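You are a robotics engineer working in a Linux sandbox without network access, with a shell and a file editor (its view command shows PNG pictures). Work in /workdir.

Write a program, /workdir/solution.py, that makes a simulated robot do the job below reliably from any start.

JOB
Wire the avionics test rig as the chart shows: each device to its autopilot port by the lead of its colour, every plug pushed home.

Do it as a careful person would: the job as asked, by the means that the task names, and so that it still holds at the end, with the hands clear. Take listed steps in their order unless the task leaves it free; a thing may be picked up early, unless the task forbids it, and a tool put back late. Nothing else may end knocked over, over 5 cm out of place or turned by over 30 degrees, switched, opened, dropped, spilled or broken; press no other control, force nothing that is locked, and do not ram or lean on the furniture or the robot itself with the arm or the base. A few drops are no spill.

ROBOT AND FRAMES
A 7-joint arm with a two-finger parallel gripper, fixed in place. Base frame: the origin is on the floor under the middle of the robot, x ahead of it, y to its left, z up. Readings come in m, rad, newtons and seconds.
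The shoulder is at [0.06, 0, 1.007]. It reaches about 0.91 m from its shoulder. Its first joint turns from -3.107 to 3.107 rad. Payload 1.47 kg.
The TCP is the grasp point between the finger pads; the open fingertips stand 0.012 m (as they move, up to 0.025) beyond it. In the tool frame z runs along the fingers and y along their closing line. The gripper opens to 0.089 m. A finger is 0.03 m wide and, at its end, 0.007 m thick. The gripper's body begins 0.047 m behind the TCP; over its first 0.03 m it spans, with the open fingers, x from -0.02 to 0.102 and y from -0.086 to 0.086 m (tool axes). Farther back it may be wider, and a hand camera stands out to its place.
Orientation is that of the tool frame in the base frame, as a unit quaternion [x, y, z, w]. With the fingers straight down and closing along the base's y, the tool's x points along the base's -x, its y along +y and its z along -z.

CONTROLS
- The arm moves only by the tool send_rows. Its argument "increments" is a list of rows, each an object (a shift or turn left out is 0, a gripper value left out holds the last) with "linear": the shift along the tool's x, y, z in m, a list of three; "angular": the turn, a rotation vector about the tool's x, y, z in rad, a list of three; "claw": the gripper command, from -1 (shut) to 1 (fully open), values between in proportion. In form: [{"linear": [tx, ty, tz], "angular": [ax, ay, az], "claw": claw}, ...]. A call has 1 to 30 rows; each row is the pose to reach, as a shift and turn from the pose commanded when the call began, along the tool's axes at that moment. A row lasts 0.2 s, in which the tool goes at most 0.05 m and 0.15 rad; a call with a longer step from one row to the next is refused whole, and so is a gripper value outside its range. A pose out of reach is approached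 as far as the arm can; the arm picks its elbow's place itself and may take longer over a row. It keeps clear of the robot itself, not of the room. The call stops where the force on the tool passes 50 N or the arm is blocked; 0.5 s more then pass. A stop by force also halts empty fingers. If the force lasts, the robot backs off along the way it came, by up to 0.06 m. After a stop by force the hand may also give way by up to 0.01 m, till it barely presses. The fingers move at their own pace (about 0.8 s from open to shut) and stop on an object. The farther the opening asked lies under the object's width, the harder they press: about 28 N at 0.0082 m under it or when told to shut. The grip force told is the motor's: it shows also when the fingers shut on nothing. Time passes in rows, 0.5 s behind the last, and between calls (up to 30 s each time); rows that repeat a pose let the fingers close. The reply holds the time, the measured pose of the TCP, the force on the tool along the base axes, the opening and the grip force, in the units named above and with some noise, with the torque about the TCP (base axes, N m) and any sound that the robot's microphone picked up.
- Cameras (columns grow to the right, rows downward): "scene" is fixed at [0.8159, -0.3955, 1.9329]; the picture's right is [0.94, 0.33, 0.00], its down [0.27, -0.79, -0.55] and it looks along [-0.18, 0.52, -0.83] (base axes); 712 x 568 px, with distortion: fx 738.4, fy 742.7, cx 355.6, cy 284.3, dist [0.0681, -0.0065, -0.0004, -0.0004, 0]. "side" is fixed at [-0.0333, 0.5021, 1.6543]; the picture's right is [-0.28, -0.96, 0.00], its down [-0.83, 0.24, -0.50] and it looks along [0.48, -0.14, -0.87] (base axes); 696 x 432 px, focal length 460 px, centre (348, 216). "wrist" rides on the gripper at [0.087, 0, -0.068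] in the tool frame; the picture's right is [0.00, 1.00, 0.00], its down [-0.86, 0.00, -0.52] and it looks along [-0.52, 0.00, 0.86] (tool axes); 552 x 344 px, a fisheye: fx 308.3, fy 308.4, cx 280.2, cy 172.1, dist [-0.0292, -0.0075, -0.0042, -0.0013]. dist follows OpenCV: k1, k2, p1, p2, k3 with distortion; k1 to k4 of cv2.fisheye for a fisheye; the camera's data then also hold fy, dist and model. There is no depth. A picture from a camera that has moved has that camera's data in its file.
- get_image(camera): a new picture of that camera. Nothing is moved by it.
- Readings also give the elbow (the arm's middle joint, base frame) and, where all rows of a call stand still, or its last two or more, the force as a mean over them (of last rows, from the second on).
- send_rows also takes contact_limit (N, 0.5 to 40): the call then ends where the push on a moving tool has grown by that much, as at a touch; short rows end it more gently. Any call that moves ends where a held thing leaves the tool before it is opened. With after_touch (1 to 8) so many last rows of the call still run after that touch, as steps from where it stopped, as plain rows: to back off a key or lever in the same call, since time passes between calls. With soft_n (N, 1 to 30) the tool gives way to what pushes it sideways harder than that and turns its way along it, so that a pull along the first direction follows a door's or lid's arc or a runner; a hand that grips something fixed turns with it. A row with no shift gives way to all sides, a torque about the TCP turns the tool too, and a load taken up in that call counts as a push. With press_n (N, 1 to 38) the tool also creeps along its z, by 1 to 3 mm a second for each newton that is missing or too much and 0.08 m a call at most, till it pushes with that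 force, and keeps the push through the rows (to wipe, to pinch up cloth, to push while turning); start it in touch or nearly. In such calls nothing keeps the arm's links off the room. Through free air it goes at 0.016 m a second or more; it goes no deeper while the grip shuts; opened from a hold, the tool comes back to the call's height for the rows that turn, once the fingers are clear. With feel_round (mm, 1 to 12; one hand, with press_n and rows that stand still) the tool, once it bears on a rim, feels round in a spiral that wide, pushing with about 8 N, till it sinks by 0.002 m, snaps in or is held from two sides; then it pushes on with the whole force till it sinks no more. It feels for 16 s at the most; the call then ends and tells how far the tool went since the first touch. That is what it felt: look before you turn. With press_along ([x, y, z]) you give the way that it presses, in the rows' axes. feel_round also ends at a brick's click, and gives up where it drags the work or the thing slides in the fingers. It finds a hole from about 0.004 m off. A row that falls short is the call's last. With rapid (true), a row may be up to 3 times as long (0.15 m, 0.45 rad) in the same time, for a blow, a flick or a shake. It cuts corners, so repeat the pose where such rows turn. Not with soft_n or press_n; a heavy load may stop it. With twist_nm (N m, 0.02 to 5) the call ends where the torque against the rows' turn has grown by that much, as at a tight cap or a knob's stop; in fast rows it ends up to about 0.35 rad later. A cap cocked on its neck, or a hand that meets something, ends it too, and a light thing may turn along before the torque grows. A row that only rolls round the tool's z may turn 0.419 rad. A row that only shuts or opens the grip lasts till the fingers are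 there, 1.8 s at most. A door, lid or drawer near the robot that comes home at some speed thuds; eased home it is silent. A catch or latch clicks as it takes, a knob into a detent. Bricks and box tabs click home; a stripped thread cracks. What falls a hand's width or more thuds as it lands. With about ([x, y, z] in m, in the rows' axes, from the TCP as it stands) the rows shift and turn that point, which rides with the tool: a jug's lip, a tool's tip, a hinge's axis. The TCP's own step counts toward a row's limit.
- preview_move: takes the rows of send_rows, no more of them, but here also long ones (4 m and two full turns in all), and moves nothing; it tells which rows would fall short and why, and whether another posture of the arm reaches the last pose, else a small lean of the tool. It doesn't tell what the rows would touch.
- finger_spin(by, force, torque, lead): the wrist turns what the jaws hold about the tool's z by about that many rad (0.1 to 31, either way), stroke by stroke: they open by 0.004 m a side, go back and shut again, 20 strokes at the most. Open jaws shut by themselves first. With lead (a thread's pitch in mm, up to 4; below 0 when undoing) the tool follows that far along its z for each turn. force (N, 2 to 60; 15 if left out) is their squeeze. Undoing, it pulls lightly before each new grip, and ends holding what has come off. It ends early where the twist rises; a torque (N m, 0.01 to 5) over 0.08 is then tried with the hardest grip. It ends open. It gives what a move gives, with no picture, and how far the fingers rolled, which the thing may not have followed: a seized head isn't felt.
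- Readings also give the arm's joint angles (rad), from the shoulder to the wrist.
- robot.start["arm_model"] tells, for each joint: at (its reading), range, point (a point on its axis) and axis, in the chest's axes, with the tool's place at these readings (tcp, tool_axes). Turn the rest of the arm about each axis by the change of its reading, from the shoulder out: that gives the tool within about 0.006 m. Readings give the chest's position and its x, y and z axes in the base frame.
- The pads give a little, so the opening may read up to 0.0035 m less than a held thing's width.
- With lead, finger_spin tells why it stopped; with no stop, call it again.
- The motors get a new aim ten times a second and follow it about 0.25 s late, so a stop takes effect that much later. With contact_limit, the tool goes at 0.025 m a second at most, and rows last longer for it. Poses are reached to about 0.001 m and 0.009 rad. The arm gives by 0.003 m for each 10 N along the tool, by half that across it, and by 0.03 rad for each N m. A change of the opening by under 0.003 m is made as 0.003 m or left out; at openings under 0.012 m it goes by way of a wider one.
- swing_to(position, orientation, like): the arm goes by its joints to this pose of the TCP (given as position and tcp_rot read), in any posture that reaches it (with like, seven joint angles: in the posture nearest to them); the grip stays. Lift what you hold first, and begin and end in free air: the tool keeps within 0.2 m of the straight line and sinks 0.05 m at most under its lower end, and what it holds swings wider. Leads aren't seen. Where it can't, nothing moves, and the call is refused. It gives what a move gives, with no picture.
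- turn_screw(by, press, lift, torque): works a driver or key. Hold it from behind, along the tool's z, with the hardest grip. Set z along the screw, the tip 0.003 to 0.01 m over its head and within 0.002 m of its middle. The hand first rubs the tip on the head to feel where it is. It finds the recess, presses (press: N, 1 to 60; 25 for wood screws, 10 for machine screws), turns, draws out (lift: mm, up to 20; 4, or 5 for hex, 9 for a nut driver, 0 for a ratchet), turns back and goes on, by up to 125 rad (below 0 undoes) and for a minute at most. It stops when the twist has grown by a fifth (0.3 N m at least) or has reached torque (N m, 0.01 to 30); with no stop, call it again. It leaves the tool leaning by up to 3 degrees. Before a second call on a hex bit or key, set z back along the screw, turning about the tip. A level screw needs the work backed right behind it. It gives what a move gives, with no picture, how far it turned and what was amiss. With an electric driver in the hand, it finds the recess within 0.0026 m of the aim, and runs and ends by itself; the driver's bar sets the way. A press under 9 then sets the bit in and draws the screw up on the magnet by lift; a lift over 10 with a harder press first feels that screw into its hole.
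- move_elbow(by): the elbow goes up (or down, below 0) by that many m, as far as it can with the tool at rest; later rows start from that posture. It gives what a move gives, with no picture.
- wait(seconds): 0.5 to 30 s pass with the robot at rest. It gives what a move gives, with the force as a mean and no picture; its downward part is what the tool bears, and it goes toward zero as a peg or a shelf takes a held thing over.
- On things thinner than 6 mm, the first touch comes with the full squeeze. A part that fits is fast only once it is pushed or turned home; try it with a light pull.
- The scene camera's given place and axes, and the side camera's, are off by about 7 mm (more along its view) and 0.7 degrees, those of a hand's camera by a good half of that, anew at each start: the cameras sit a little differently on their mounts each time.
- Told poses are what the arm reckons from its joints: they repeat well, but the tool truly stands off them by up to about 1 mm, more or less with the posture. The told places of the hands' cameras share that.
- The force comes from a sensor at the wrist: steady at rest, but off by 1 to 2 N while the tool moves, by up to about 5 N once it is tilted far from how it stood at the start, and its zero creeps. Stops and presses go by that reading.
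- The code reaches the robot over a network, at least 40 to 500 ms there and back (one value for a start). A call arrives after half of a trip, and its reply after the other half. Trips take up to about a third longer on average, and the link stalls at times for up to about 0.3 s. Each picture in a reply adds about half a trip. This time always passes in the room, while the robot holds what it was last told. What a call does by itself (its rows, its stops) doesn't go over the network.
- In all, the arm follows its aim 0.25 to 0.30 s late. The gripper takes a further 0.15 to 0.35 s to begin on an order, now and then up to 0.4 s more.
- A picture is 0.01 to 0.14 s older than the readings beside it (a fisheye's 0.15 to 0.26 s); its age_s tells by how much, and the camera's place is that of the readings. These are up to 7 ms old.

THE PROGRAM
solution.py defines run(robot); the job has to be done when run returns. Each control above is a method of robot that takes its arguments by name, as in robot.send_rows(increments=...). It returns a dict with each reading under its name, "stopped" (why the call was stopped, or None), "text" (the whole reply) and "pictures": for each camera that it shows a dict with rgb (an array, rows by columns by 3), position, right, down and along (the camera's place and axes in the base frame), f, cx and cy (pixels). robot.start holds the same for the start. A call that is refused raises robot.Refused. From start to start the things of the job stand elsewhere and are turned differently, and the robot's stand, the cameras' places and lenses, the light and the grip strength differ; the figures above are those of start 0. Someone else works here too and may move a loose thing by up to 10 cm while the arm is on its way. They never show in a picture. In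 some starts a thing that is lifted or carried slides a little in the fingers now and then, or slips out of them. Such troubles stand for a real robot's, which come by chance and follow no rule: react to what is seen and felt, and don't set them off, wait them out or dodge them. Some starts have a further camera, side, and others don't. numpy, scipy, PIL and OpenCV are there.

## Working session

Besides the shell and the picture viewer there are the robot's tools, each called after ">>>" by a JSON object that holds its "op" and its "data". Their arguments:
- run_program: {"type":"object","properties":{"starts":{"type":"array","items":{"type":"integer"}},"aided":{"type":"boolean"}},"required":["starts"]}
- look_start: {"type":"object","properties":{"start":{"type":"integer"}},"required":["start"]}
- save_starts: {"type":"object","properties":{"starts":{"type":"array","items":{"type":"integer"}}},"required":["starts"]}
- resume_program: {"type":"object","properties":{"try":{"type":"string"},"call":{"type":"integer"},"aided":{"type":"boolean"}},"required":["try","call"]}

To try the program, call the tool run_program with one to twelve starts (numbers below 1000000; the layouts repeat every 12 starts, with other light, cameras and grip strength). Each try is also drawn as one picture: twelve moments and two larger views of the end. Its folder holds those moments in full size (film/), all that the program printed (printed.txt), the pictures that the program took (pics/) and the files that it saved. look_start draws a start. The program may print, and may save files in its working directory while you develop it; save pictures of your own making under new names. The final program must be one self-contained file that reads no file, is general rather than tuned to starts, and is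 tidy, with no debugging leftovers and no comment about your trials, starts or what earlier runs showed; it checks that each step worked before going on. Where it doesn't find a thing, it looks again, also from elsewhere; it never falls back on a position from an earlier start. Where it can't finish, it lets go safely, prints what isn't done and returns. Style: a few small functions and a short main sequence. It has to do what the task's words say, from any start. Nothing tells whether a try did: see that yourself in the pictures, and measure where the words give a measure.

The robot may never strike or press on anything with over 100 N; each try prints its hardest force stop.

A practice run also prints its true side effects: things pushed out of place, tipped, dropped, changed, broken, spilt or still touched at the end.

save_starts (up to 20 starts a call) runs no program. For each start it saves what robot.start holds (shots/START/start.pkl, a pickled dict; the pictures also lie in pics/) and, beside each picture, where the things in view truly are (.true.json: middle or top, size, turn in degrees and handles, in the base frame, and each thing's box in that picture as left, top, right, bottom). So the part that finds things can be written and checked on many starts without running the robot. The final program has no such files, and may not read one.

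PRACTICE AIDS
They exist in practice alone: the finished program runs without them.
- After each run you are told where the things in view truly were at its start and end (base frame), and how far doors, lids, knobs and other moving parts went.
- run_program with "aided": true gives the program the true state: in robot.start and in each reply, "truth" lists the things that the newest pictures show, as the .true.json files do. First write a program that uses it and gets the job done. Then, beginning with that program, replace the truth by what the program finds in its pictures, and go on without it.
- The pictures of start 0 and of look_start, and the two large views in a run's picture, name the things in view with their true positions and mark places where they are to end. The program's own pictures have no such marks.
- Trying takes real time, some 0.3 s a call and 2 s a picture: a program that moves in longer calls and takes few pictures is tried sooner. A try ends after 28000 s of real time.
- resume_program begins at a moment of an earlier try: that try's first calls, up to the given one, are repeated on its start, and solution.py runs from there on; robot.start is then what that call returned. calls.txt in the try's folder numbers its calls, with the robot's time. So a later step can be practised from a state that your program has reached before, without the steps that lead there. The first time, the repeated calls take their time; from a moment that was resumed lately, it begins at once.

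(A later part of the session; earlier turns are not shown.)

>>> {"op": "run_program", "data": {"starts": [12,13,14,15,16,17,18,19,20,21,22,23], "aided": true}}

```text
start 12: the program ran to its end; ended at 818 s after 364 calls; force stops 0; side effects: none; picture: runs/012_start12/film.png
truly, at the start (base frame, m): orange lead middle [0.664, 0.128, 0.732]; orange plug middle [0.542, 0.259, 0.736], turned 43.0 degrees; orange plug middle [0.785, -0.004, 0.736], turned -137.0 degrees; yellow lead middle [0.671, 0.258, 0.732]; yellow plug middle [0.568, 0.404, 0.736], turned 35.0 degrees; yellow plug middle [0.775, 0.112, 0.736], turned -145.0 degrees; purple lead middle [0.618, 0.115, 0.732]; purple plug middle [0.493, 0.244, 0.736], turned 44.0 degrees; purple plug middle [0.741, -0.014, 0.736], turned -136.0 degrees; white lead middle [0.365, 0.435, 0.732]; white plug middle [0.24, 0.564, 0.736], turned 44.0 degrees; white plug middle [0.49, 0.307, 0.736], turned -136.0 degrees; blue lead middle [0.291, 0.455, 0.732]; blue plug middle [0.172, 0.588, 0.736], turned 42.0 degrees; blue plug middle [0.411, 0.321, 0.736], turned -138.0 degrees; green lead middle [0.481, 0.444, 0.732]
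truly, at the end (base frame, m): orange lead middle [0.378, 0.496, 0.743]; orange plug middle [0.355, 0.631, 0.76], turned -44.0 degrees; orange plug middle [0.512, 0.474, 0.76], turned -45.0 degrees; yellow lead middle [0.427, 0.455, 0.744]; yellow plug middle [0.394, 0.592, 0.76], turned -44.0 degrees; yellow plug middle [0.563, 0.423, 0.76], turned -45.0 degrees; purple lead middle [0.414, 0.443, 0.745]; purple plug middle [0.433, 0.553, 0.76], turned -45.0 degrees; purple plug middle [0.537, 0.448, 0.76], turned -45.0 degrees; white lead middle [0.534, 0.396, 0.752]; white plug middle [0.472, 0.513, 0.76], turned -41.0 degrees; white plug middle [0.614, 0.372, 0.76], turned -45.0 degrees; blue lead middle [0.585, 0.308, 0.746]; blue plug middle [0.588, 0.397, 0.761], turned -45.0 degrees; blue plug middle [0.705, 0.281, 0.76], turned -45.0 degrees; green lead middle [0.634, 0.229, 0.742]
Not done: []
real 4047

start 13: the program ran to its end; ended at 789 s after 340 calls; force stops 0; side effects: none; picture: runs/012_start13/film.png
truly, at the start (base frame, m): orange lead middle [0.748, 0.13, 0.732]; orange plug middle [0.61, 0.245, 0.736], turned 50.0 degrees; orange plug middle [0.886, 0.016, 0.736], turned -130.0 degrees; yellow lead middle [0.669, 0.095, 0.732]; yellow plug middle [0.549, 0.228, 0.736], turned 42.0 degrees; yellow plug middle [0.79, -0.037, 0.736], turned -138.0 degrees; purple lead middle [0.616, 0.04, 0.732]; purple plug middle [0.48, 0.158, 0.736], turned 49.0 degrees; purple plug middle [0.751, -0.077, 0.736], turned -131.0 degrees; white lead middle [0.334, 0.381, 0.732]; white plug middle [0.208, 0.508, 0.736], turned 45.0 degrees; white plug middle [0.461, 0.254, 0.736], turned -135.0 degrees; blue lead middle [0.295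, 0.363, 0.732]; blue plug middle [0.166, 0.487, 0.736], turned 46.0 degrees; blue plug middle [0.424, 0.238, 0.736], turned -134.0 degrees; green lead middle [0.453, 0.432, 0.732]
truly, at the end (base frame, m): orange lead middle [0.378, 0.426, 0.742]; orange plug middle [0.355, 0.56, 0.76], turned -44.0 degrees; orange plug middle [0.511, 0.403, 0.76], turned -46.0 degrees; yellow lead middle [0.426, 0.386, 0.743]; yellow plug middle [0.394, 0.521, 0.76], turned -44.0 degrees; yellow plug middle [0.563, 0.352, 0.76], turned -45.0 degrees; purple lead middle [0.416, 0.37, 0.745]; purple plug middle [0.433, 0.482, 0.76], turned -45.0 degrees; purple plug middle [0.538, 0.378, 0.76], turned -45.0 degrees; white lead middle [0.483, 0.314, 0.743]; white plug middle [0.472, 0.444, 0.76], turned -45.0 degrees; white plug middle [0.614, 0.301, 0.76], turned -45.0 degrees; blue lead middle [0.582, 0.206, 0.745]; blue plug middle [0.588, 0.327, 0.761], turned -45.0 degrees; blue plug middle [0.705, 0.21, 0.76], turned -45.0 degrees; green lead middle [0.633, 0.155, 0.742]
Not done: []
real 3679

start 14: the program crashed; ended at 867 s after 424 calls; force stops 0; side effects: none; picture: runs/012_start14/film.png
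truly, at the start (base frame, m): orange lead middle [0.556, -0.276, 0.732]; orange plug middle [0.552, -0.096, 0.736], turned 1.0 degrees; orange plug middle [0.559, -0.455, 0.736], turned -179.0 degrees; yellow lead middle [0.673, -0.239, 0.732]; yellow plug middle [0.671, -0.059, 0.736], turned 1.0 degrees; yellow plug middle [0.675, -0.418, 0.736], turned -179.0 degrees; purple lead middle [0.51, -0.283, 0.732]; purple plug middle [0.509, -0.104, 0.736], turned 0.0 degrees; purple plug middle [0.511, -0.462, 0.736], turned -180.0 degrees; white lead middle [0.641, 0.12, 0.733]; white plug middle [0.675, 0.296, 0.736], turned -11.0 degrees; white plug middle [0.607, -0.056, 0.736], turned 169.0 degrees; blue lead middle [0.548, 0.179, 0.733]; blue plug middle [0.544, 0.357, 0.736], turned 0.0 degrees; blue plug middle [0.549, 0.001, 0.736], turned 178.0 degrees; green lead middle [0.645, 0.19, 0.733]
truly, at the end (base frame, m): orange lead middle [0.617, 0.189, 0.747]; orange plug middle [0.697, 0.295, 0.76], turned -90.0 degrees; orange plug middle [0.697, 0.073, 0.76], turned -90.0 degrees; yellow lead middle [0.625, 0.121, 0.741]; yellow plug middle [0.697, 0.24, 0.76], turned -90.0 degrees; yellow plug middle [0.696, 0.001, 0.76], turned -90.0 degrees; purple lead middle [0.607, 0.119, 0.743]; purple plug middle [0.697, 0.186, 0.76], turned -90.0 degrees; purple plug middle [0.697, 0.037, 0.76], turned -90.0 degrees; white lead middle [0.663, 0.008, 0.743]; white plug middle [0.697, 0.13, 0.76], turned -89.0 degrees; white plug middle [0.697, -0.071, 0.76], turned -89.0 degrees; blue lead middle [0.642, -0.113, 0.748]; blue plug middle [0.697, -0.035, 0.76], turned -89.0 degrees; blue plug middle [0.696, -0.2, 0.76], turned -89.0 degrees; green lead middle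 [0.674, -0.141, 0.747]
the yellow plug does not lie right in the fingers
the yellow lead is caught
the yellow plug does not lie right in the fingers
something is in the way at the white plug
the blue plug sits askew in the fingers
something is in the way at the orange plug
Not done: []
Traceback (most recent call last):
  File "solution.py", line 820, in run
    _pk.dump(_LOG, open('log.pkl', 'wb'))
    ~~~~~~~~^^^^^^^^^^^^^^^^^^^^^^^^^^^^^
_pickle.PicklingError: Can't pickle <class '<run_path>.Failed'>: import of module '<run_path>' failed

start 15: the program crashed; ended at 817 s after 364 calls; force stops 0; side effects: none; picture: runs/012_start15/film.png
truly, at the start (base frame, m): orange lead middle [0.413, -0.257, 0.732]; orange plug middle [0.414, -0.078, 0.736], turned 0.0 degrees; orange plug middle [0.412, -0.436, 0.736], turned 180.0 degrees; yellow lead middle [0.507, -0.279, 0.732]; yellow plug middle [0.481, -0.102, 0.736], turned 8.0 degrees; yellow plug middle [0.532, -0.457, 0.736], turned -172.0 degrees; purple lead middle [0.362, -0.265, 0.732]; purple plug middle [0.357, -0.085, 0.736], turned 2.0 degrees; purple plug middle [0.367, -0.444, 0.736], turned -178.0 degrees; white lead middle [0.414, 0.195, 0.732]; white plug middle [0.422, 0.374, 0.736], turned -3.0 degrees; white plug middle [0.406, 0.016, 0.736], turned 177.0 degrees; blue lead middle [0.352, 0.163, 0.732]; blue plug middle [0.358, 0.342, 0.736], turned -2.0 degrees; blue plug middle [0.346, -0.017, 0.736], turned 178.0 degrees; green lead middle [0.532, 0.086, 0.732]
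truly, at the end (base frame, m): orange lead middle [0.468, 0.182, 0.744]; orange plug middle [0.547, 0.295, 0.76], turned -89.0 degrees; orange plug middle [0.547, 0.073, 0.76], turned -90.0 degrees; yellow lead middle [0.473, 0.117, 0.744]; yellow plug middle [0.547, 0.24, 0.76], turned -90.0 degrees; yellow plug middle [0.547, 0.001, 0.76], turned -90.0 degrees; purple lead middle [0.456, 0.118, 0.745]; purple plug middle [0.547, 0.185, 0.76], turned -90.0 degrees; purple plug middle [0.547, 0.037, 0.76], turned -90.0 degrees; white lead middle [0.464, 0.032, 0.743]; white plug middle [0.547, 0.13, 0.76], turned -90.0 degrees; white plug middle [0.547, -0.071, 0.76], turned -90.0 degrees; blue lead middle [0.457, -0.115, 0.744]; blue plug middle [0.547, -0.035, 0.76], turned -90.0 degrees; blue plug middle [0.547, -0.2, 0.76], turned -90.0 degrees; green lead middle [0.469, -0.171, 0.742]
the red lead is caught
Not done: []
Traceback (most recent call last):
  File "solution.py", line 820, in run
    _pk.dump(_LOG, open('log.pkl', 'wb'))
    ~~~~~~~~^^^^^^^^^^^^^^^^^^^^^^^^^^^^^
_pickle.PicklingError: Can't pickle <class '<run_path>.Caught'>: import of module '<run_path>' failed

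start 16: the program ran to its end; ended at 841 s after 350 calls; force stops 0; side effects: none; picture: runs/012_start16/film.png
truly, at the start (base frame, m): orange lead middle [0.504, -0.211, 0.732]; orange plug middle [0.506, -0.031, 0.736], turned -1.0 degrees; orange plug middle [0.502, -0.39, 0.736], turned 179.0 degrees; yellow lead middle [0.638, -0.21, 0.732]; yellow plug middle [0.649, -0.031, 0.736], turned -3.0 degrees; yellow plug middle [0.628, -0.389, 0.736], turned 177.0 degrees; purple lead middle [0.456, -0.221, 0.732]; purple plug middle [0.454, -0.041, 0.736], turned 1.0 degrees; purple plug middle [0.458, -0.4, 0.736], turned -179.0 degrees; white lead middle [0.518, 0.242, 0.732]; white plug middle [0.517, 0.421, 0.736], turned 0.0 degrees; white plug middle [0.519, 0.063, 0.736], turned -180.0 degrees; blue lead middle [0.459, 0.197, 0.732]; blue plug middle [0.447, 0.376, 0.736], turned 4.0 degrees; blue plug middle [0.471, 0.018, 0.736], turned -176.0 degrees; green lead middle [0.64, 0.232, 0.732]
truly, at the end (base frame, m): orange lead middle [0.568, 0.236, 0.744]; orange plug middle [0.647, 0.345, 0.76], turned -89.0 degrees; orange plug middle [0.647, 0.123, 0.76], turned -90.0 degrees; yellow lead middle [0.573, 0.168, 0.743]; yellow plug middle [0.647, 0.29, 0.76], turned -90.0 degrees; yellow plug middle [0.647, 0.051, 0.76], turned -90.0 degrees; purple lead middle [0.556, 0.169, 0.745]; purple plug middle [0.647, 0.235, 0.76], turned -90.0 degrees; purple plug middle [0.646, 0.087, 0.76], turned -90.0 degrees; white lead middle [0.564, 0.081, 0.743]; white plug middle [0.647, 0.18, 0.76], turned -90.0 degrees; white plug middle [0.647, -0.021, 0.76], turned -90.0 degrees; blue lead middle [0.557, -0.064, 0.745];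 blue plug middle [0.647, 0.015, 0.761], turned -90.0 degrees; blue plug middle [0.647, -0.15, 0.76], turned -90.0 degrees; green lead middle [0.559, -0.134, 0.742]
Not done: []
real 4077

start 17: the program ran to its end; ended at 737 s after 334 calls; force stops 0; side effects: none; picture: runs/012_start17/film.png
truly, at the start (base frame, m): orange lead middle [0.419, -0.172, 0.732]; orange plug middle [0.419, 0.008, 0.736], turned 0.0 degrees; orange plug middle [0.42, -0.351, 0.736], turned -180.0 degrees; yellow lead middle [0.482, -0.165, 0.732]; yellow plug middle [0.489, 0.014, 0.736], turned -2.0 degrees; yellow plug middle [0.475, -0.344, 0.736], turned 178.0 degrees; purple lead middle [0.357, -0.157, 0.732]; purple plug middle [0.36, 0.022, 0.736], turned -1.0 degrees; purple plug middle [0.354, -0.336, 0.736], turned 179.0 degrees; white lead middle [0.418, 0.287, 0.732]; white plug middle [0.419, 0.466, 0.736], turned 0.0 degrees; white plug middle [0.417, 0.107, 0.736], turned 180.0 degrees; blue lead middle [0.346, 0.287, 0.732]; blue plug middle [0.345, 0.466, 0.736], turned 0.0 degrees; blue plug middle [0.347, 0.108, 0.736], turned -180.0 degrees; green lead middle [0.519, 0.268, 0.732]
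truly, at the end (base frame, m): orange lead middle [0.468, 0.288, 0.743]; orange plug middle [0.547, 0.395, 0.76], turned -90.0 degrees; orange plug middle [0.547, 0.173, 0.76], turned -90.0 degrees; yellow lead middle [0.473, 0.219, 0.744]; yellow plug middle [0.547, 0.34, 0.76], turned -89.0 degrees; yellow plug middle [0.546, 0.101, 0.761], turned -90.0 degrees; purple lead middle [0.456, 0.218, 0.744]; purple plug middle [0.547, 0.285, 0.76], turned -90.0 degrees; purple plug middle [0.547, 0.137, 0.76], turned -90.0 degrees; white lead middle [0.464, 0.13, 0.743]; white plug middle [0.547, 0.23, 0.76], turned -90.0 degrees; white plug middle [0.547, 0.029, 0.76], turned -90.0 degrees; blue lead middle [0.457, -0.016, 0.744]; blue plug middle [0.547, 0.065, 0.76], turned -90.0 degrees; blue plug middle [0.547, -0.1, 0.76], turned -90.0 degrees; green lead middle [0.457, -0.091, 0.742]
Not done: []
real 3924

start 18: the program crashed; ended at 1034 s after 440 calls; force stops 0; side effects: none; picture: runs/012_start18/film.png
truly, at the start (base frame, m): orange lead middle [0.177, -0.541, 0.732]; orange plug middle [0.302, -0.412, 0.736], turned -44.0 degrees; orange plug middle [0.053, -0.669, 0.736], turned 136.0 degrees; yellow lead middle [0.238, -0.643, 0.732]; yellow plug middle [0.371, -0.523, 0.736], turned -48.0 degrees; yellow plug middle [0.104, -0.763, 0.736], turned 132.0 degrees; purple lead middle [0.139, -0.52, 0.732]; purple plug middle [0.261, -0.388, 0.736], turned -43.0 degrees; purple plug middle [0.018, -0.651, 0.736], turned 137.0 degrees; white lead middle [0.478, -0.237, 0.732]; white plug middle [0.603, -0.108, 0.736], turned -44.0 degrees; white plug middle [0.353, -0.365, 0.736], turned 136.0 degrees; blue lead middle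 [0.47, -0.182, 0.732]; blue plug middle [0.593, -0.052, 0.736], turned -43.0 degrees; blue plug middle [0.347, -0.313, 0.736], turned 137.0 degrees; green lead middle [0.606, -0.305, 0.732]
truly, at the end (base frame, m): orange lead middle [0.531, -0.272, 0.744]; orange plug middle [0.666, -0.249, 0.76], turned -134.0 degrees; orange plug middle [0.509, -0.406, 0.76], turned -135.0 degrees; yellow lead middle [0.489, -0.321, 0.743]; yellow plug middle [0.627, -0.288, 0.76], turned -134.0 degrees; yellow plug middle [0.458, -0.457, 0.76], turned -136.0 degrees; purple lead middle [0.478, -0.309, 0.744]; purple plug middle [0.589, -0.327, 0.76], turned -135.0 degrees; purple plug middle [0.484, -0.431, 0.76], turned -135.0 degrees; white lead middle [0.419, -0.377, 0.744]; white plug middle [0.55, -0.366, 0.76], turned -135.0 degrees; white plug middle [0.407, -0.508, 0.76], turned -135.0 degrees; blue lead middle [0.314, -0.474, 0.744]; blue plug middle [0.433, -0.483, 0.76], turned -135.0 degrees; blue plug middle [0.316, -0.599, 0.76], turned -135.0 degrees; green lead middle [0.282, -0.527, 0.741]
the red plug is hemmed in
the red plug is hemmed in
something is in the way at the red plug
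something is in the way at the red plug
Not done: []
Traceback (most recent call last):
  File "solution.py", line 820, in run
    _pk.dump(_LOG, open('log.pkl', 'wb'))
    ~~~~~~~~^^^^^^^^^^^^^^^^^^^^^^^^^^^^^
_pickle.PicklingError: Can't pickle <class '<run_path>.Failed'>: import of module '<run_path>' failed

start 19: the program crashed; ended at 1223 s after 515 calls; force stops 0; side effects: none; picture: runs/012_start19/film.png
truly, at the start (base frame, m): orange lead middle [0.599, 0.128, 0.732]; orange plug middle [0.471, 0.253, 0.736], turned 45.0 degrees; orange plug middle [0.726, 0.002, 0.736], turned -135.0 degrees; yellow lead middle [0.683, 0.231, 0.732]; yellow plug middle [0.544, 0.355, 0.736], turned 52.0 degrees; yellow plug middle [0.828, 0.136, 0.736], turned -128.0 degrees; purple lead middle [0.555, 0.109, 0.732]; purple plug middle [0.425, 0.233, 0.736], turned 46.0 degrees; purple plug middle [0.684, -0.015, 0.736], turned -134.0 degrees; white lead middle [0.277, 0.452, 0.732]; white plug middle [0.151, 0.58, 0.736], turned 45.0 degrees; white plug middle [0.403, 0.325, 0.736], turned -135.0 degrees; blue lead middle [0.223, 0.431, 0.732]; blue plug middle [0.107, 0.567, 0.736], turned 41.0 degrees; blue plug middle [0.341, 0.295, 0.736], turned -139.0 degrees; green lead middle [0.403, 0.458, 0.732]
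truly, at the end (base frame, m): orange lead middle [0.307, 0.496, 0.743]; orange plug middle [0.284, 0.631, 0.76], turned -44.0 degrees; orange plug middle [0.441, 0.474, 0.76], turned -45.0 degrees; yellow lead middle [0.384, 0.442, 0.743]; yellow plug middle [0.323, 0.59, 0.759], turned -40.0 degrees; yellow plug middle [0.491, 0.421, 0.759], turned -44.0 degrees; purple lead middle [0.335, 0.454, 0.744]; purple plug middle [0.362, 0.553, 0.76], turned -46.0 degrees; purple plug middle [0.466, 0.448, 0.76], turned -46.0 degrees; white lead middle [0.412, 0.383, 0.744]; white plug middle [0.401, 0.514, 0.76], turned -45.0 degrees; white plug middle [0.543, 0.372, 0.76], turned -46.0 degrees; blue lead middle [0.51, 0.28, 0.744]; blue plug middle [0.518, 0.397, 0.76], turned -45.0 degrees; blue plug middle [0.635, 0.281, 0.76], turned -45.0 degrees; green lead middle [0.527, 0.254, 0.739]
something is in the way at the yellow plug
the green lead is caught
the green lead is caught
the green lead is caught
the green plug is hemmed in
the green lead is caught
the green plug is hemmed in
Not done: ['7']
Traceback (most recent call last):
  File "solution.py", line 820, in run
    _pk.dump(_LOG, open('log.pkl', 'wb'))
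    ~~~~~~~~^^^^^^^^^^^^^^^^^^^^^^^^^^^^^
_pickle.PicklingError: Can't pickle <class '<run_path>.Failed'>: import of module '<run_path>' failed

start 20: the program crashed; ended at 1094 s after 550 calls; force stops 1, the hardest at 57 N; side effects: none; picture: runs/012_start20/film.png
truly, at the start (base frame, m): orange lead middle [0.56, -0.268, 0.732]; orange plug middle [0.568, -0.089, 0.736], turned -3.0 degrees; orange plug middle [0.552, -0.447, 0.736], turned 177.0 degrees; yellow lead middle [0.7, -0.284, 0.732]; yellow plug middle [0.688, -0.102, 0.736], turned 8.0 degrees; yellow plug middle [0.738, -0.457, 0.736], turned -172.0 degrees; purple lead middle [0.506, -0.288, 0.732]; purple plug middle [0.497, -0.109, 0.736], turned 3.0 degrees; purple plug middle [0.516, -0.467, 0.736], turned -177.0 degrees; white lead middle [0.563, 0.177, 0.732]; white plug middle [0.562, 0.356, 0.736], turned 0.0 degrees; white plug middle [0.565, -0.002, 0.736], turned -180.0 degrees; blue lead middle [0.498, 0.193, 0.732]; blue plug middle [0.498, 0.372, 0.736], turned 0.0 degrees; blue plug middle [0.498, 0.014, 0.736], turned 180.0 degrees; green lead middle [0.687, 0.203, 0.732]
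truly, at the end (base frame, m): orange lead middle [0.62, 0.177, 0.743]; orange plug middle [0.697, 0.295, 0.76], turned -90.0 degrees; orange plug middle [0.697, 0.073, 0.76], turned -90.0 degrees; yellow lead middle [0.625, 0.111, 0.742]; yellow plug middle [0.697, 0.24, 0.76], turned -90.0 degrees; yellow plug middle [0.697, 0.002, 0.76], turned -91.0 degrees; purple lead middle [0.606, 0.119, 0.744]; purple plug middle [0.697, 0.186, 0.76], turned -90.0 degrees; purple plug middle [0.697, 0.037, 0.76], turned -90.0 degrees; white lead middle [0.614, 0.033, 0.743]; white plug middle [0.697, 0.13, 0.76], turned -90.0 degrees; white plug middle [0.697, -0.071, 0.76], turned -90.0 degrees; blue lead middle [0.614, -0.088, 0.748]; blue plug middle [0.697, -0.035, 0.76], turned -91.0 degrees; blue plug middle [0.697, -0.199, 0.76], turned -94.0 degrees; green lead middle [0.612, -0.179, 0.744]
the purple lead is caught
the plug has slipped out of the fingers
the purple lead is caught
Not done: []
Traceback (most recent call last):
  File "solution.py", line 820, in run
    _pk.dump(_LOG, open('log.pkl', 'wb'))
    ~~~~~~~~^^^^^^^^^^^^^^^^^^^^^^^^^^^^^
_pickle.PicklingError: Can't pickle <class '<run_path>.Caught'>: import of module '<run_path>' failed

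start 21: the program crashed; ended at 891 s after 399 calls; force stops 1, the hardest at 50 N; side effects: none; picture: runs/012_start21/film.png
truly, at the start (base frame, m): orange lead middle [0.553, -0.273, 0.732]; orange plug middle [0.55, -0.093, 0.736], turned 1.0 degrees; orange plug middle [0.556, -0.452, 0.736], turned -179.0 degrees; yellow lead middle [0.631, -0.244, 0.732]; yellow plug middle [0.666, -0.068, 0.736], turned -11.0 degrees; yellow plug middle [0.597, -0.42, 0.736], turned 169.0 degrees; purple lead middle [0.515, -0.249, 0.732]; purple plug middle [0.51, -0.069, 0.736], turned 2.0 degrees; purple plug middle [0.521, -0.428, 0.736], turned -178.0 degrees; white lead middle [0.561, 0.187, 0.732]; white plug middle [0.558, 0.366, 0.736], turned 1.0 degrees; white plug middle [0.564, 0.008, 0.736], turned -179.0 degrees; blue lead middle [0.559, 0.116, 0.737]; blue plug middle [0.539, 0.295, 0.736], turned 8.0 degrees; blue plug middle [0.59, -0.059, 0.736], turned -172.0 degrees; green lead middle [0.672, 0.211, 0.732]
truly, at the end (base frame, m): orange lead middle [0.621, 0.191, 0.745]; orange plug middle [0.697, 0.295, 0.76], turned -90.0 degrees; orange plug middle [0.697, 0.073, 0.76], turned -90.0 degrees; yellow lead middle [0.623, 0.119, 0.744]; yellow plug middle [0.697, 0.24, 0.76], turned -90.0 degrees; yellow plug middle [0.697, 0.001, 0.76], turned -90.0 degrees; purple lead middle [0.607, 0.12, 0.743]; purple plug middle [0.697, 0.185, 0.76], turned -90.0 degrees; purple plug middle [0.697, 0.037, 0.76], turned -90.0 degrees; white lead middle [0.614, 0.03, 0.743]; white plug middle [0.697, 0.13, 0.76], turned -90.0 degrees; white plug middle [0.697, -0.071, 0.76], turned -90.0 degrees; blue lead middle [0.607, -0.13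, 0.749]; blue plug middle [0.697, -0.036, 0.76], turned -86.0 degrees; blue plug middle [0.697, -0.2, 0.76], turned -90.0 degrees; green lead middle [0.61, -0.184, 0.744]
the orange lead is caught
the orange plug does not lie right in the fingers
Not done: []
Traceback (most recent call last):
  File "solution.py", line 820, in run
    _pk.dump(_LOG, open('log.pkl', 'wb'))
    ~~~~~~~~^^^^^^^^^^^^^^^^^^^^^^^^^^^^^
_pickle.PicklingError: Can't pickle <class '<run_path>.Caught'>: import of module '<run_path>' failed

start 22: the program crashed; ended at 877 s after 421 calls; force stops 0; side effects: none; picture: runs/012_start22/film.png
truly, at the start (base frame, m): orange lead middle [0.219, -0.5, 0.732]; orange plug middle [0.377, -0.414, 0.736], turned -61.0 degrees; orange plug middle [0.062, -0.585, 0.736], turned 119.0 degrees; yellow lead middle [0.216, -0.504, 0.733]; yellow plug middle [0.323, -0.376, 0.736], turned -58.0 degrees; yellow plug middle [0.114, -0.636, 0.736], turned 123.0 degrees; purple lead middle [0.166, -0.418, 0.732]; purple plug middle [0.298, -0.297, 0.736], turned -48.0 degrees; purple plug middle [0.034, -0.539, 0.736], turned 132.0 degrees; white lead middle [0.514, -0.149, 0.732]; white plug middle [0.64, -0.022, 0.736], turned -45.0 degrees; white plug middle [0.387, -0.275, 0.736], turned 135.0 degrees; blue lead middle [0.48, -0.124, 0.732]; blue plug middle [0.6, 0.009, 0.736], turned -42.0 degrees; blue plug middle [0.36, -0.257, 0.736], turned 138.0 degrees; green lead middle [0.571, -0.219, 0.732]
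truly, at the end (base frame, m): orange lead middle [0.529, -0.206, 0.742]; orange plug middle [0.666, -0.178, 0.76], turned -135.0 degrees; orange plug middle [0.509, -0.335, 0.76], turned -135.0 degrees; yellow lead middle [0.488, -0.254, 0.743]; yellow plug middle [0.627, -0.217, 0.76], turned -135.0 degrees; yellow plug middle [0.458, -0.386, 0.76], turned -135.0 degrees; purple lead middle [0.477, -0.239, 0.744]; purple plug middle [0.589, -0.256, 0.76], turned -135.0 degrees; purple plug middle [0.483, -0.361, 0.76], turned -135.0 degrees; white lead middle [0.422, -0.306, 0.742]; white plug middle [0.55, -0.295, 0.76], turned -135.0 degrees; white plug middle [0.407, -0.437, 0.76], turned -135.0 degrees; blue lead middle [0.313, -0.405, 0.744]; blue plug middle [0.433, -0.412, 0.76], turned -135.0 degrees; blue plug middle [0.316, -0.528, 0.76], turned -135.0 degrees; green lead middle [0.295, -0.452, 0.749]
the yellow lead is caught
the white plug sits askew in the fingers
Not done: []
Traceback (most recent call last):
  File "solution.py", line 820, in run
    _pk.dump(_LOG, open('log.pkl', 'wb'))
    ~~~~~~~~^^^^^^^^^^^^^^^^^^^^^^^^^^^^^
_pickle.PicklingError: Can't pickle <class '<run_path>.Caught'>: import of module '<run_path>' failed

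start 23: the program crashed; ended at 886 s after 448 calls; force stops 0; side effects: none; picture: runs/012_start23/film.png
truly, at the start (base frame, m): orange lead middle [0.514, -0.249, 0.732]; orange plug middle [0.518, -0.069, 0.736], turned -1.0 degrees; orange plug middle [0.509, -0.428, 0.736], turned 179.0 degrees; yellow lead middle [0.619, -0.259, 0.732]; yellow plug middle [0.613, -0.08, 0.736], turned 2.0 degrees; yellow plug middle [0.624, -0.438, 0.736], turned -178.0 degrees; purple lead middle [0.459, -0.289, 0.732]; purple plug middle [0.465, -0.109, 0.736], turned -2.0 degrees; purple plug middle [0.452, -0.467, 0.736], turned 178.0 degrees; white lead middle [0.516, 0.198, 0.732]; white plug middle [0.52, 0.377, 0.736], turned -1.0 degrees; white plug middle [0.511, 0.019, 0.736], turned 179.0 degrees; blue lead middle [0.473, 0.154, 0.732]; blue plug middle [0.472, 0.333, 0.736], turned 0.0 degrees; blue plug middle [0.474, -0.026, 0.736], turned -180.0 degrees; green lead middle [0.622, 0.175, 0.732]
truly, at the end (base frame, m): orange lead middle [0.568, 0.179, 0.743]; orange plug middle [0.647, 0.295, 0.76], turned -88.0 degrees; orange plug middle [0.647, 0.073, 0.76], turned -90.0 degrees; yellow lead middle [0.573, 0.117, 0.743]; yellow plug middle [0.647, 0.24, 0.76], turned -89.0 degrees; yellow plug middle [0.647, 0.001, 0.76], turned -91.0 degrees; purple lead middle [0.557, 0.12, 0.743]; purple plug middle [0.647, 0.185, 0.76], turned -90.0 degrees; purple plug middle [0.647, 0.037, 0.76], turned -90.0 degrees; white lead middle [0.565, 0.03, 0.744]; white plug middle [0.647, 0.13, 0.76], turned -90.0 degrees; white plug middle [0.647, -0.071, 0.76], turned -90.0 degrees; blue lead middle [0.557, -0.114, 0.745]; blue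 plug middle [0.647, -0.035, 0.76], turned -90.0 degrees; blue plug middle [0.647, -0.2, 0.76], turned -90.0 degrees; green lead middle [0.561, -0.182, 0.742]
the orange plug is hemmed in
the white plug sits askew in the fingers
the white plug sits askew in the fingers
Not done: []
Traceback (most recent call last):
  File "solution.py", line 820, in run
    _pk.dump(_LOG, open('log.pkl', 'wb'))
    ~~~~~~~~^^^^^^^^^^^^^^^^^^^^^^^^^^^^^
_pickle.PicklingError: Can't pickle <class '<run_path>.Failed'>: import of module '<run_path>' failed
```

```bash
cd /workdir; ls; wc -l dev/sol.py dev/hook.py; cat dev/hook.py; ls runs | tail -30
```

```text
dev
pics
runs
shots
solution.py
start0
tmp
  770 dev/sol.py
   51 dev/hook.py
  821 total


# ======== dev logging ========
import pickle as _pk, traceback as _tb, time as _tm, copy as _cp
_LOG = []
_HAND = [None]
class _Robot:
    def __init__(s, r): s._r = r; s.start = r.start; s.Refused = r.Refused; s.n = 0
    def __getattr__(s, name):
        f = getattr(s._r, name)
        def call(**kw):
            try:
                rep = f(**kw)
            except Exception as e:
                _LOG.append(('refused', name, kw, str(e))); raise
            s.n += 1
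            h = _HAND[0]
            _LOG.append(('call', name, {k: v for k, v in kw.items() if k != 'increments'}, {k: v for k, v in rep.items() if k != 'text'},
                         None if h is None or h.frame is None else (h.frame.copy(), h.mount.copy()), s.n))
            return rep
        return call
def _small(a):
    if isinstance(a, Table): return [_small(a.plugs), sorted(a.seated)]
    if isinstance(a, (Hand, View, _Robot)): return None
    if isinstance(a, np.ndarray): return a.copy() if a.size < 100 else None
    if isinstance(a, dict): return None if ('rgb' in a or 'seen' in a) else {k: _small(v) for k, v in a.items()}
    if hasattr(a, '_fields'): return {k: _small(v) for k, v in a._asdict().items()}
    if isinstance(a, (list, tuple)): return [_small(x) for x in a]
    return _cp.copy(a)
def _trace(name):
    f = globals().get(name)
    if f is None: return
    def g(*a, **k):
        _LOG.append(('in', name, _small(a)))
        try: r = f(*a, **k)
        except Exception as e:
            _LOG.append(('err', name, str(e))); raise
        _LOG.append(('out', name, _small(r) if name != 'feel_table' else a[0].floor)); return r
    globals()[name] = g
for _n in 'match_rig fit_rig measure_rig feel_table survey choose inspect take plan_pull set_down carry insert let_go plan_grasp pick_up press_home line_up find_held_plug'.split(): _trace(_n)
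_init = Hand.__init__
def _i(s, *a, **k): _init(s, *a, **k); _HAND[0] = s
Hand.__init__ = _i
_run = run
def run(robot):
    t0 = _tm.time()
    try: _run(_Robot(robot))
    except Exception: print(_tb.format_exc()[-900:])
    finally:
        _pk.dump(_LOG, open('log.pkl', 'wb'))
        print('real', round(_tm.time() - t0))
009_start7
009_start8
009_start9
010_start0
010_start1
010_start10
010_start11
010_start2
010_start3
010_start4
010_start5
010_start6
010_start7
010_start8
010_start9
011_start1
011_start2
011_start5
012_start12
012_start13
012_start14
012_start15
012_start16
012_start17
012_start18
012_start19
012_start20
012_start21
012_start22
012_start23
```

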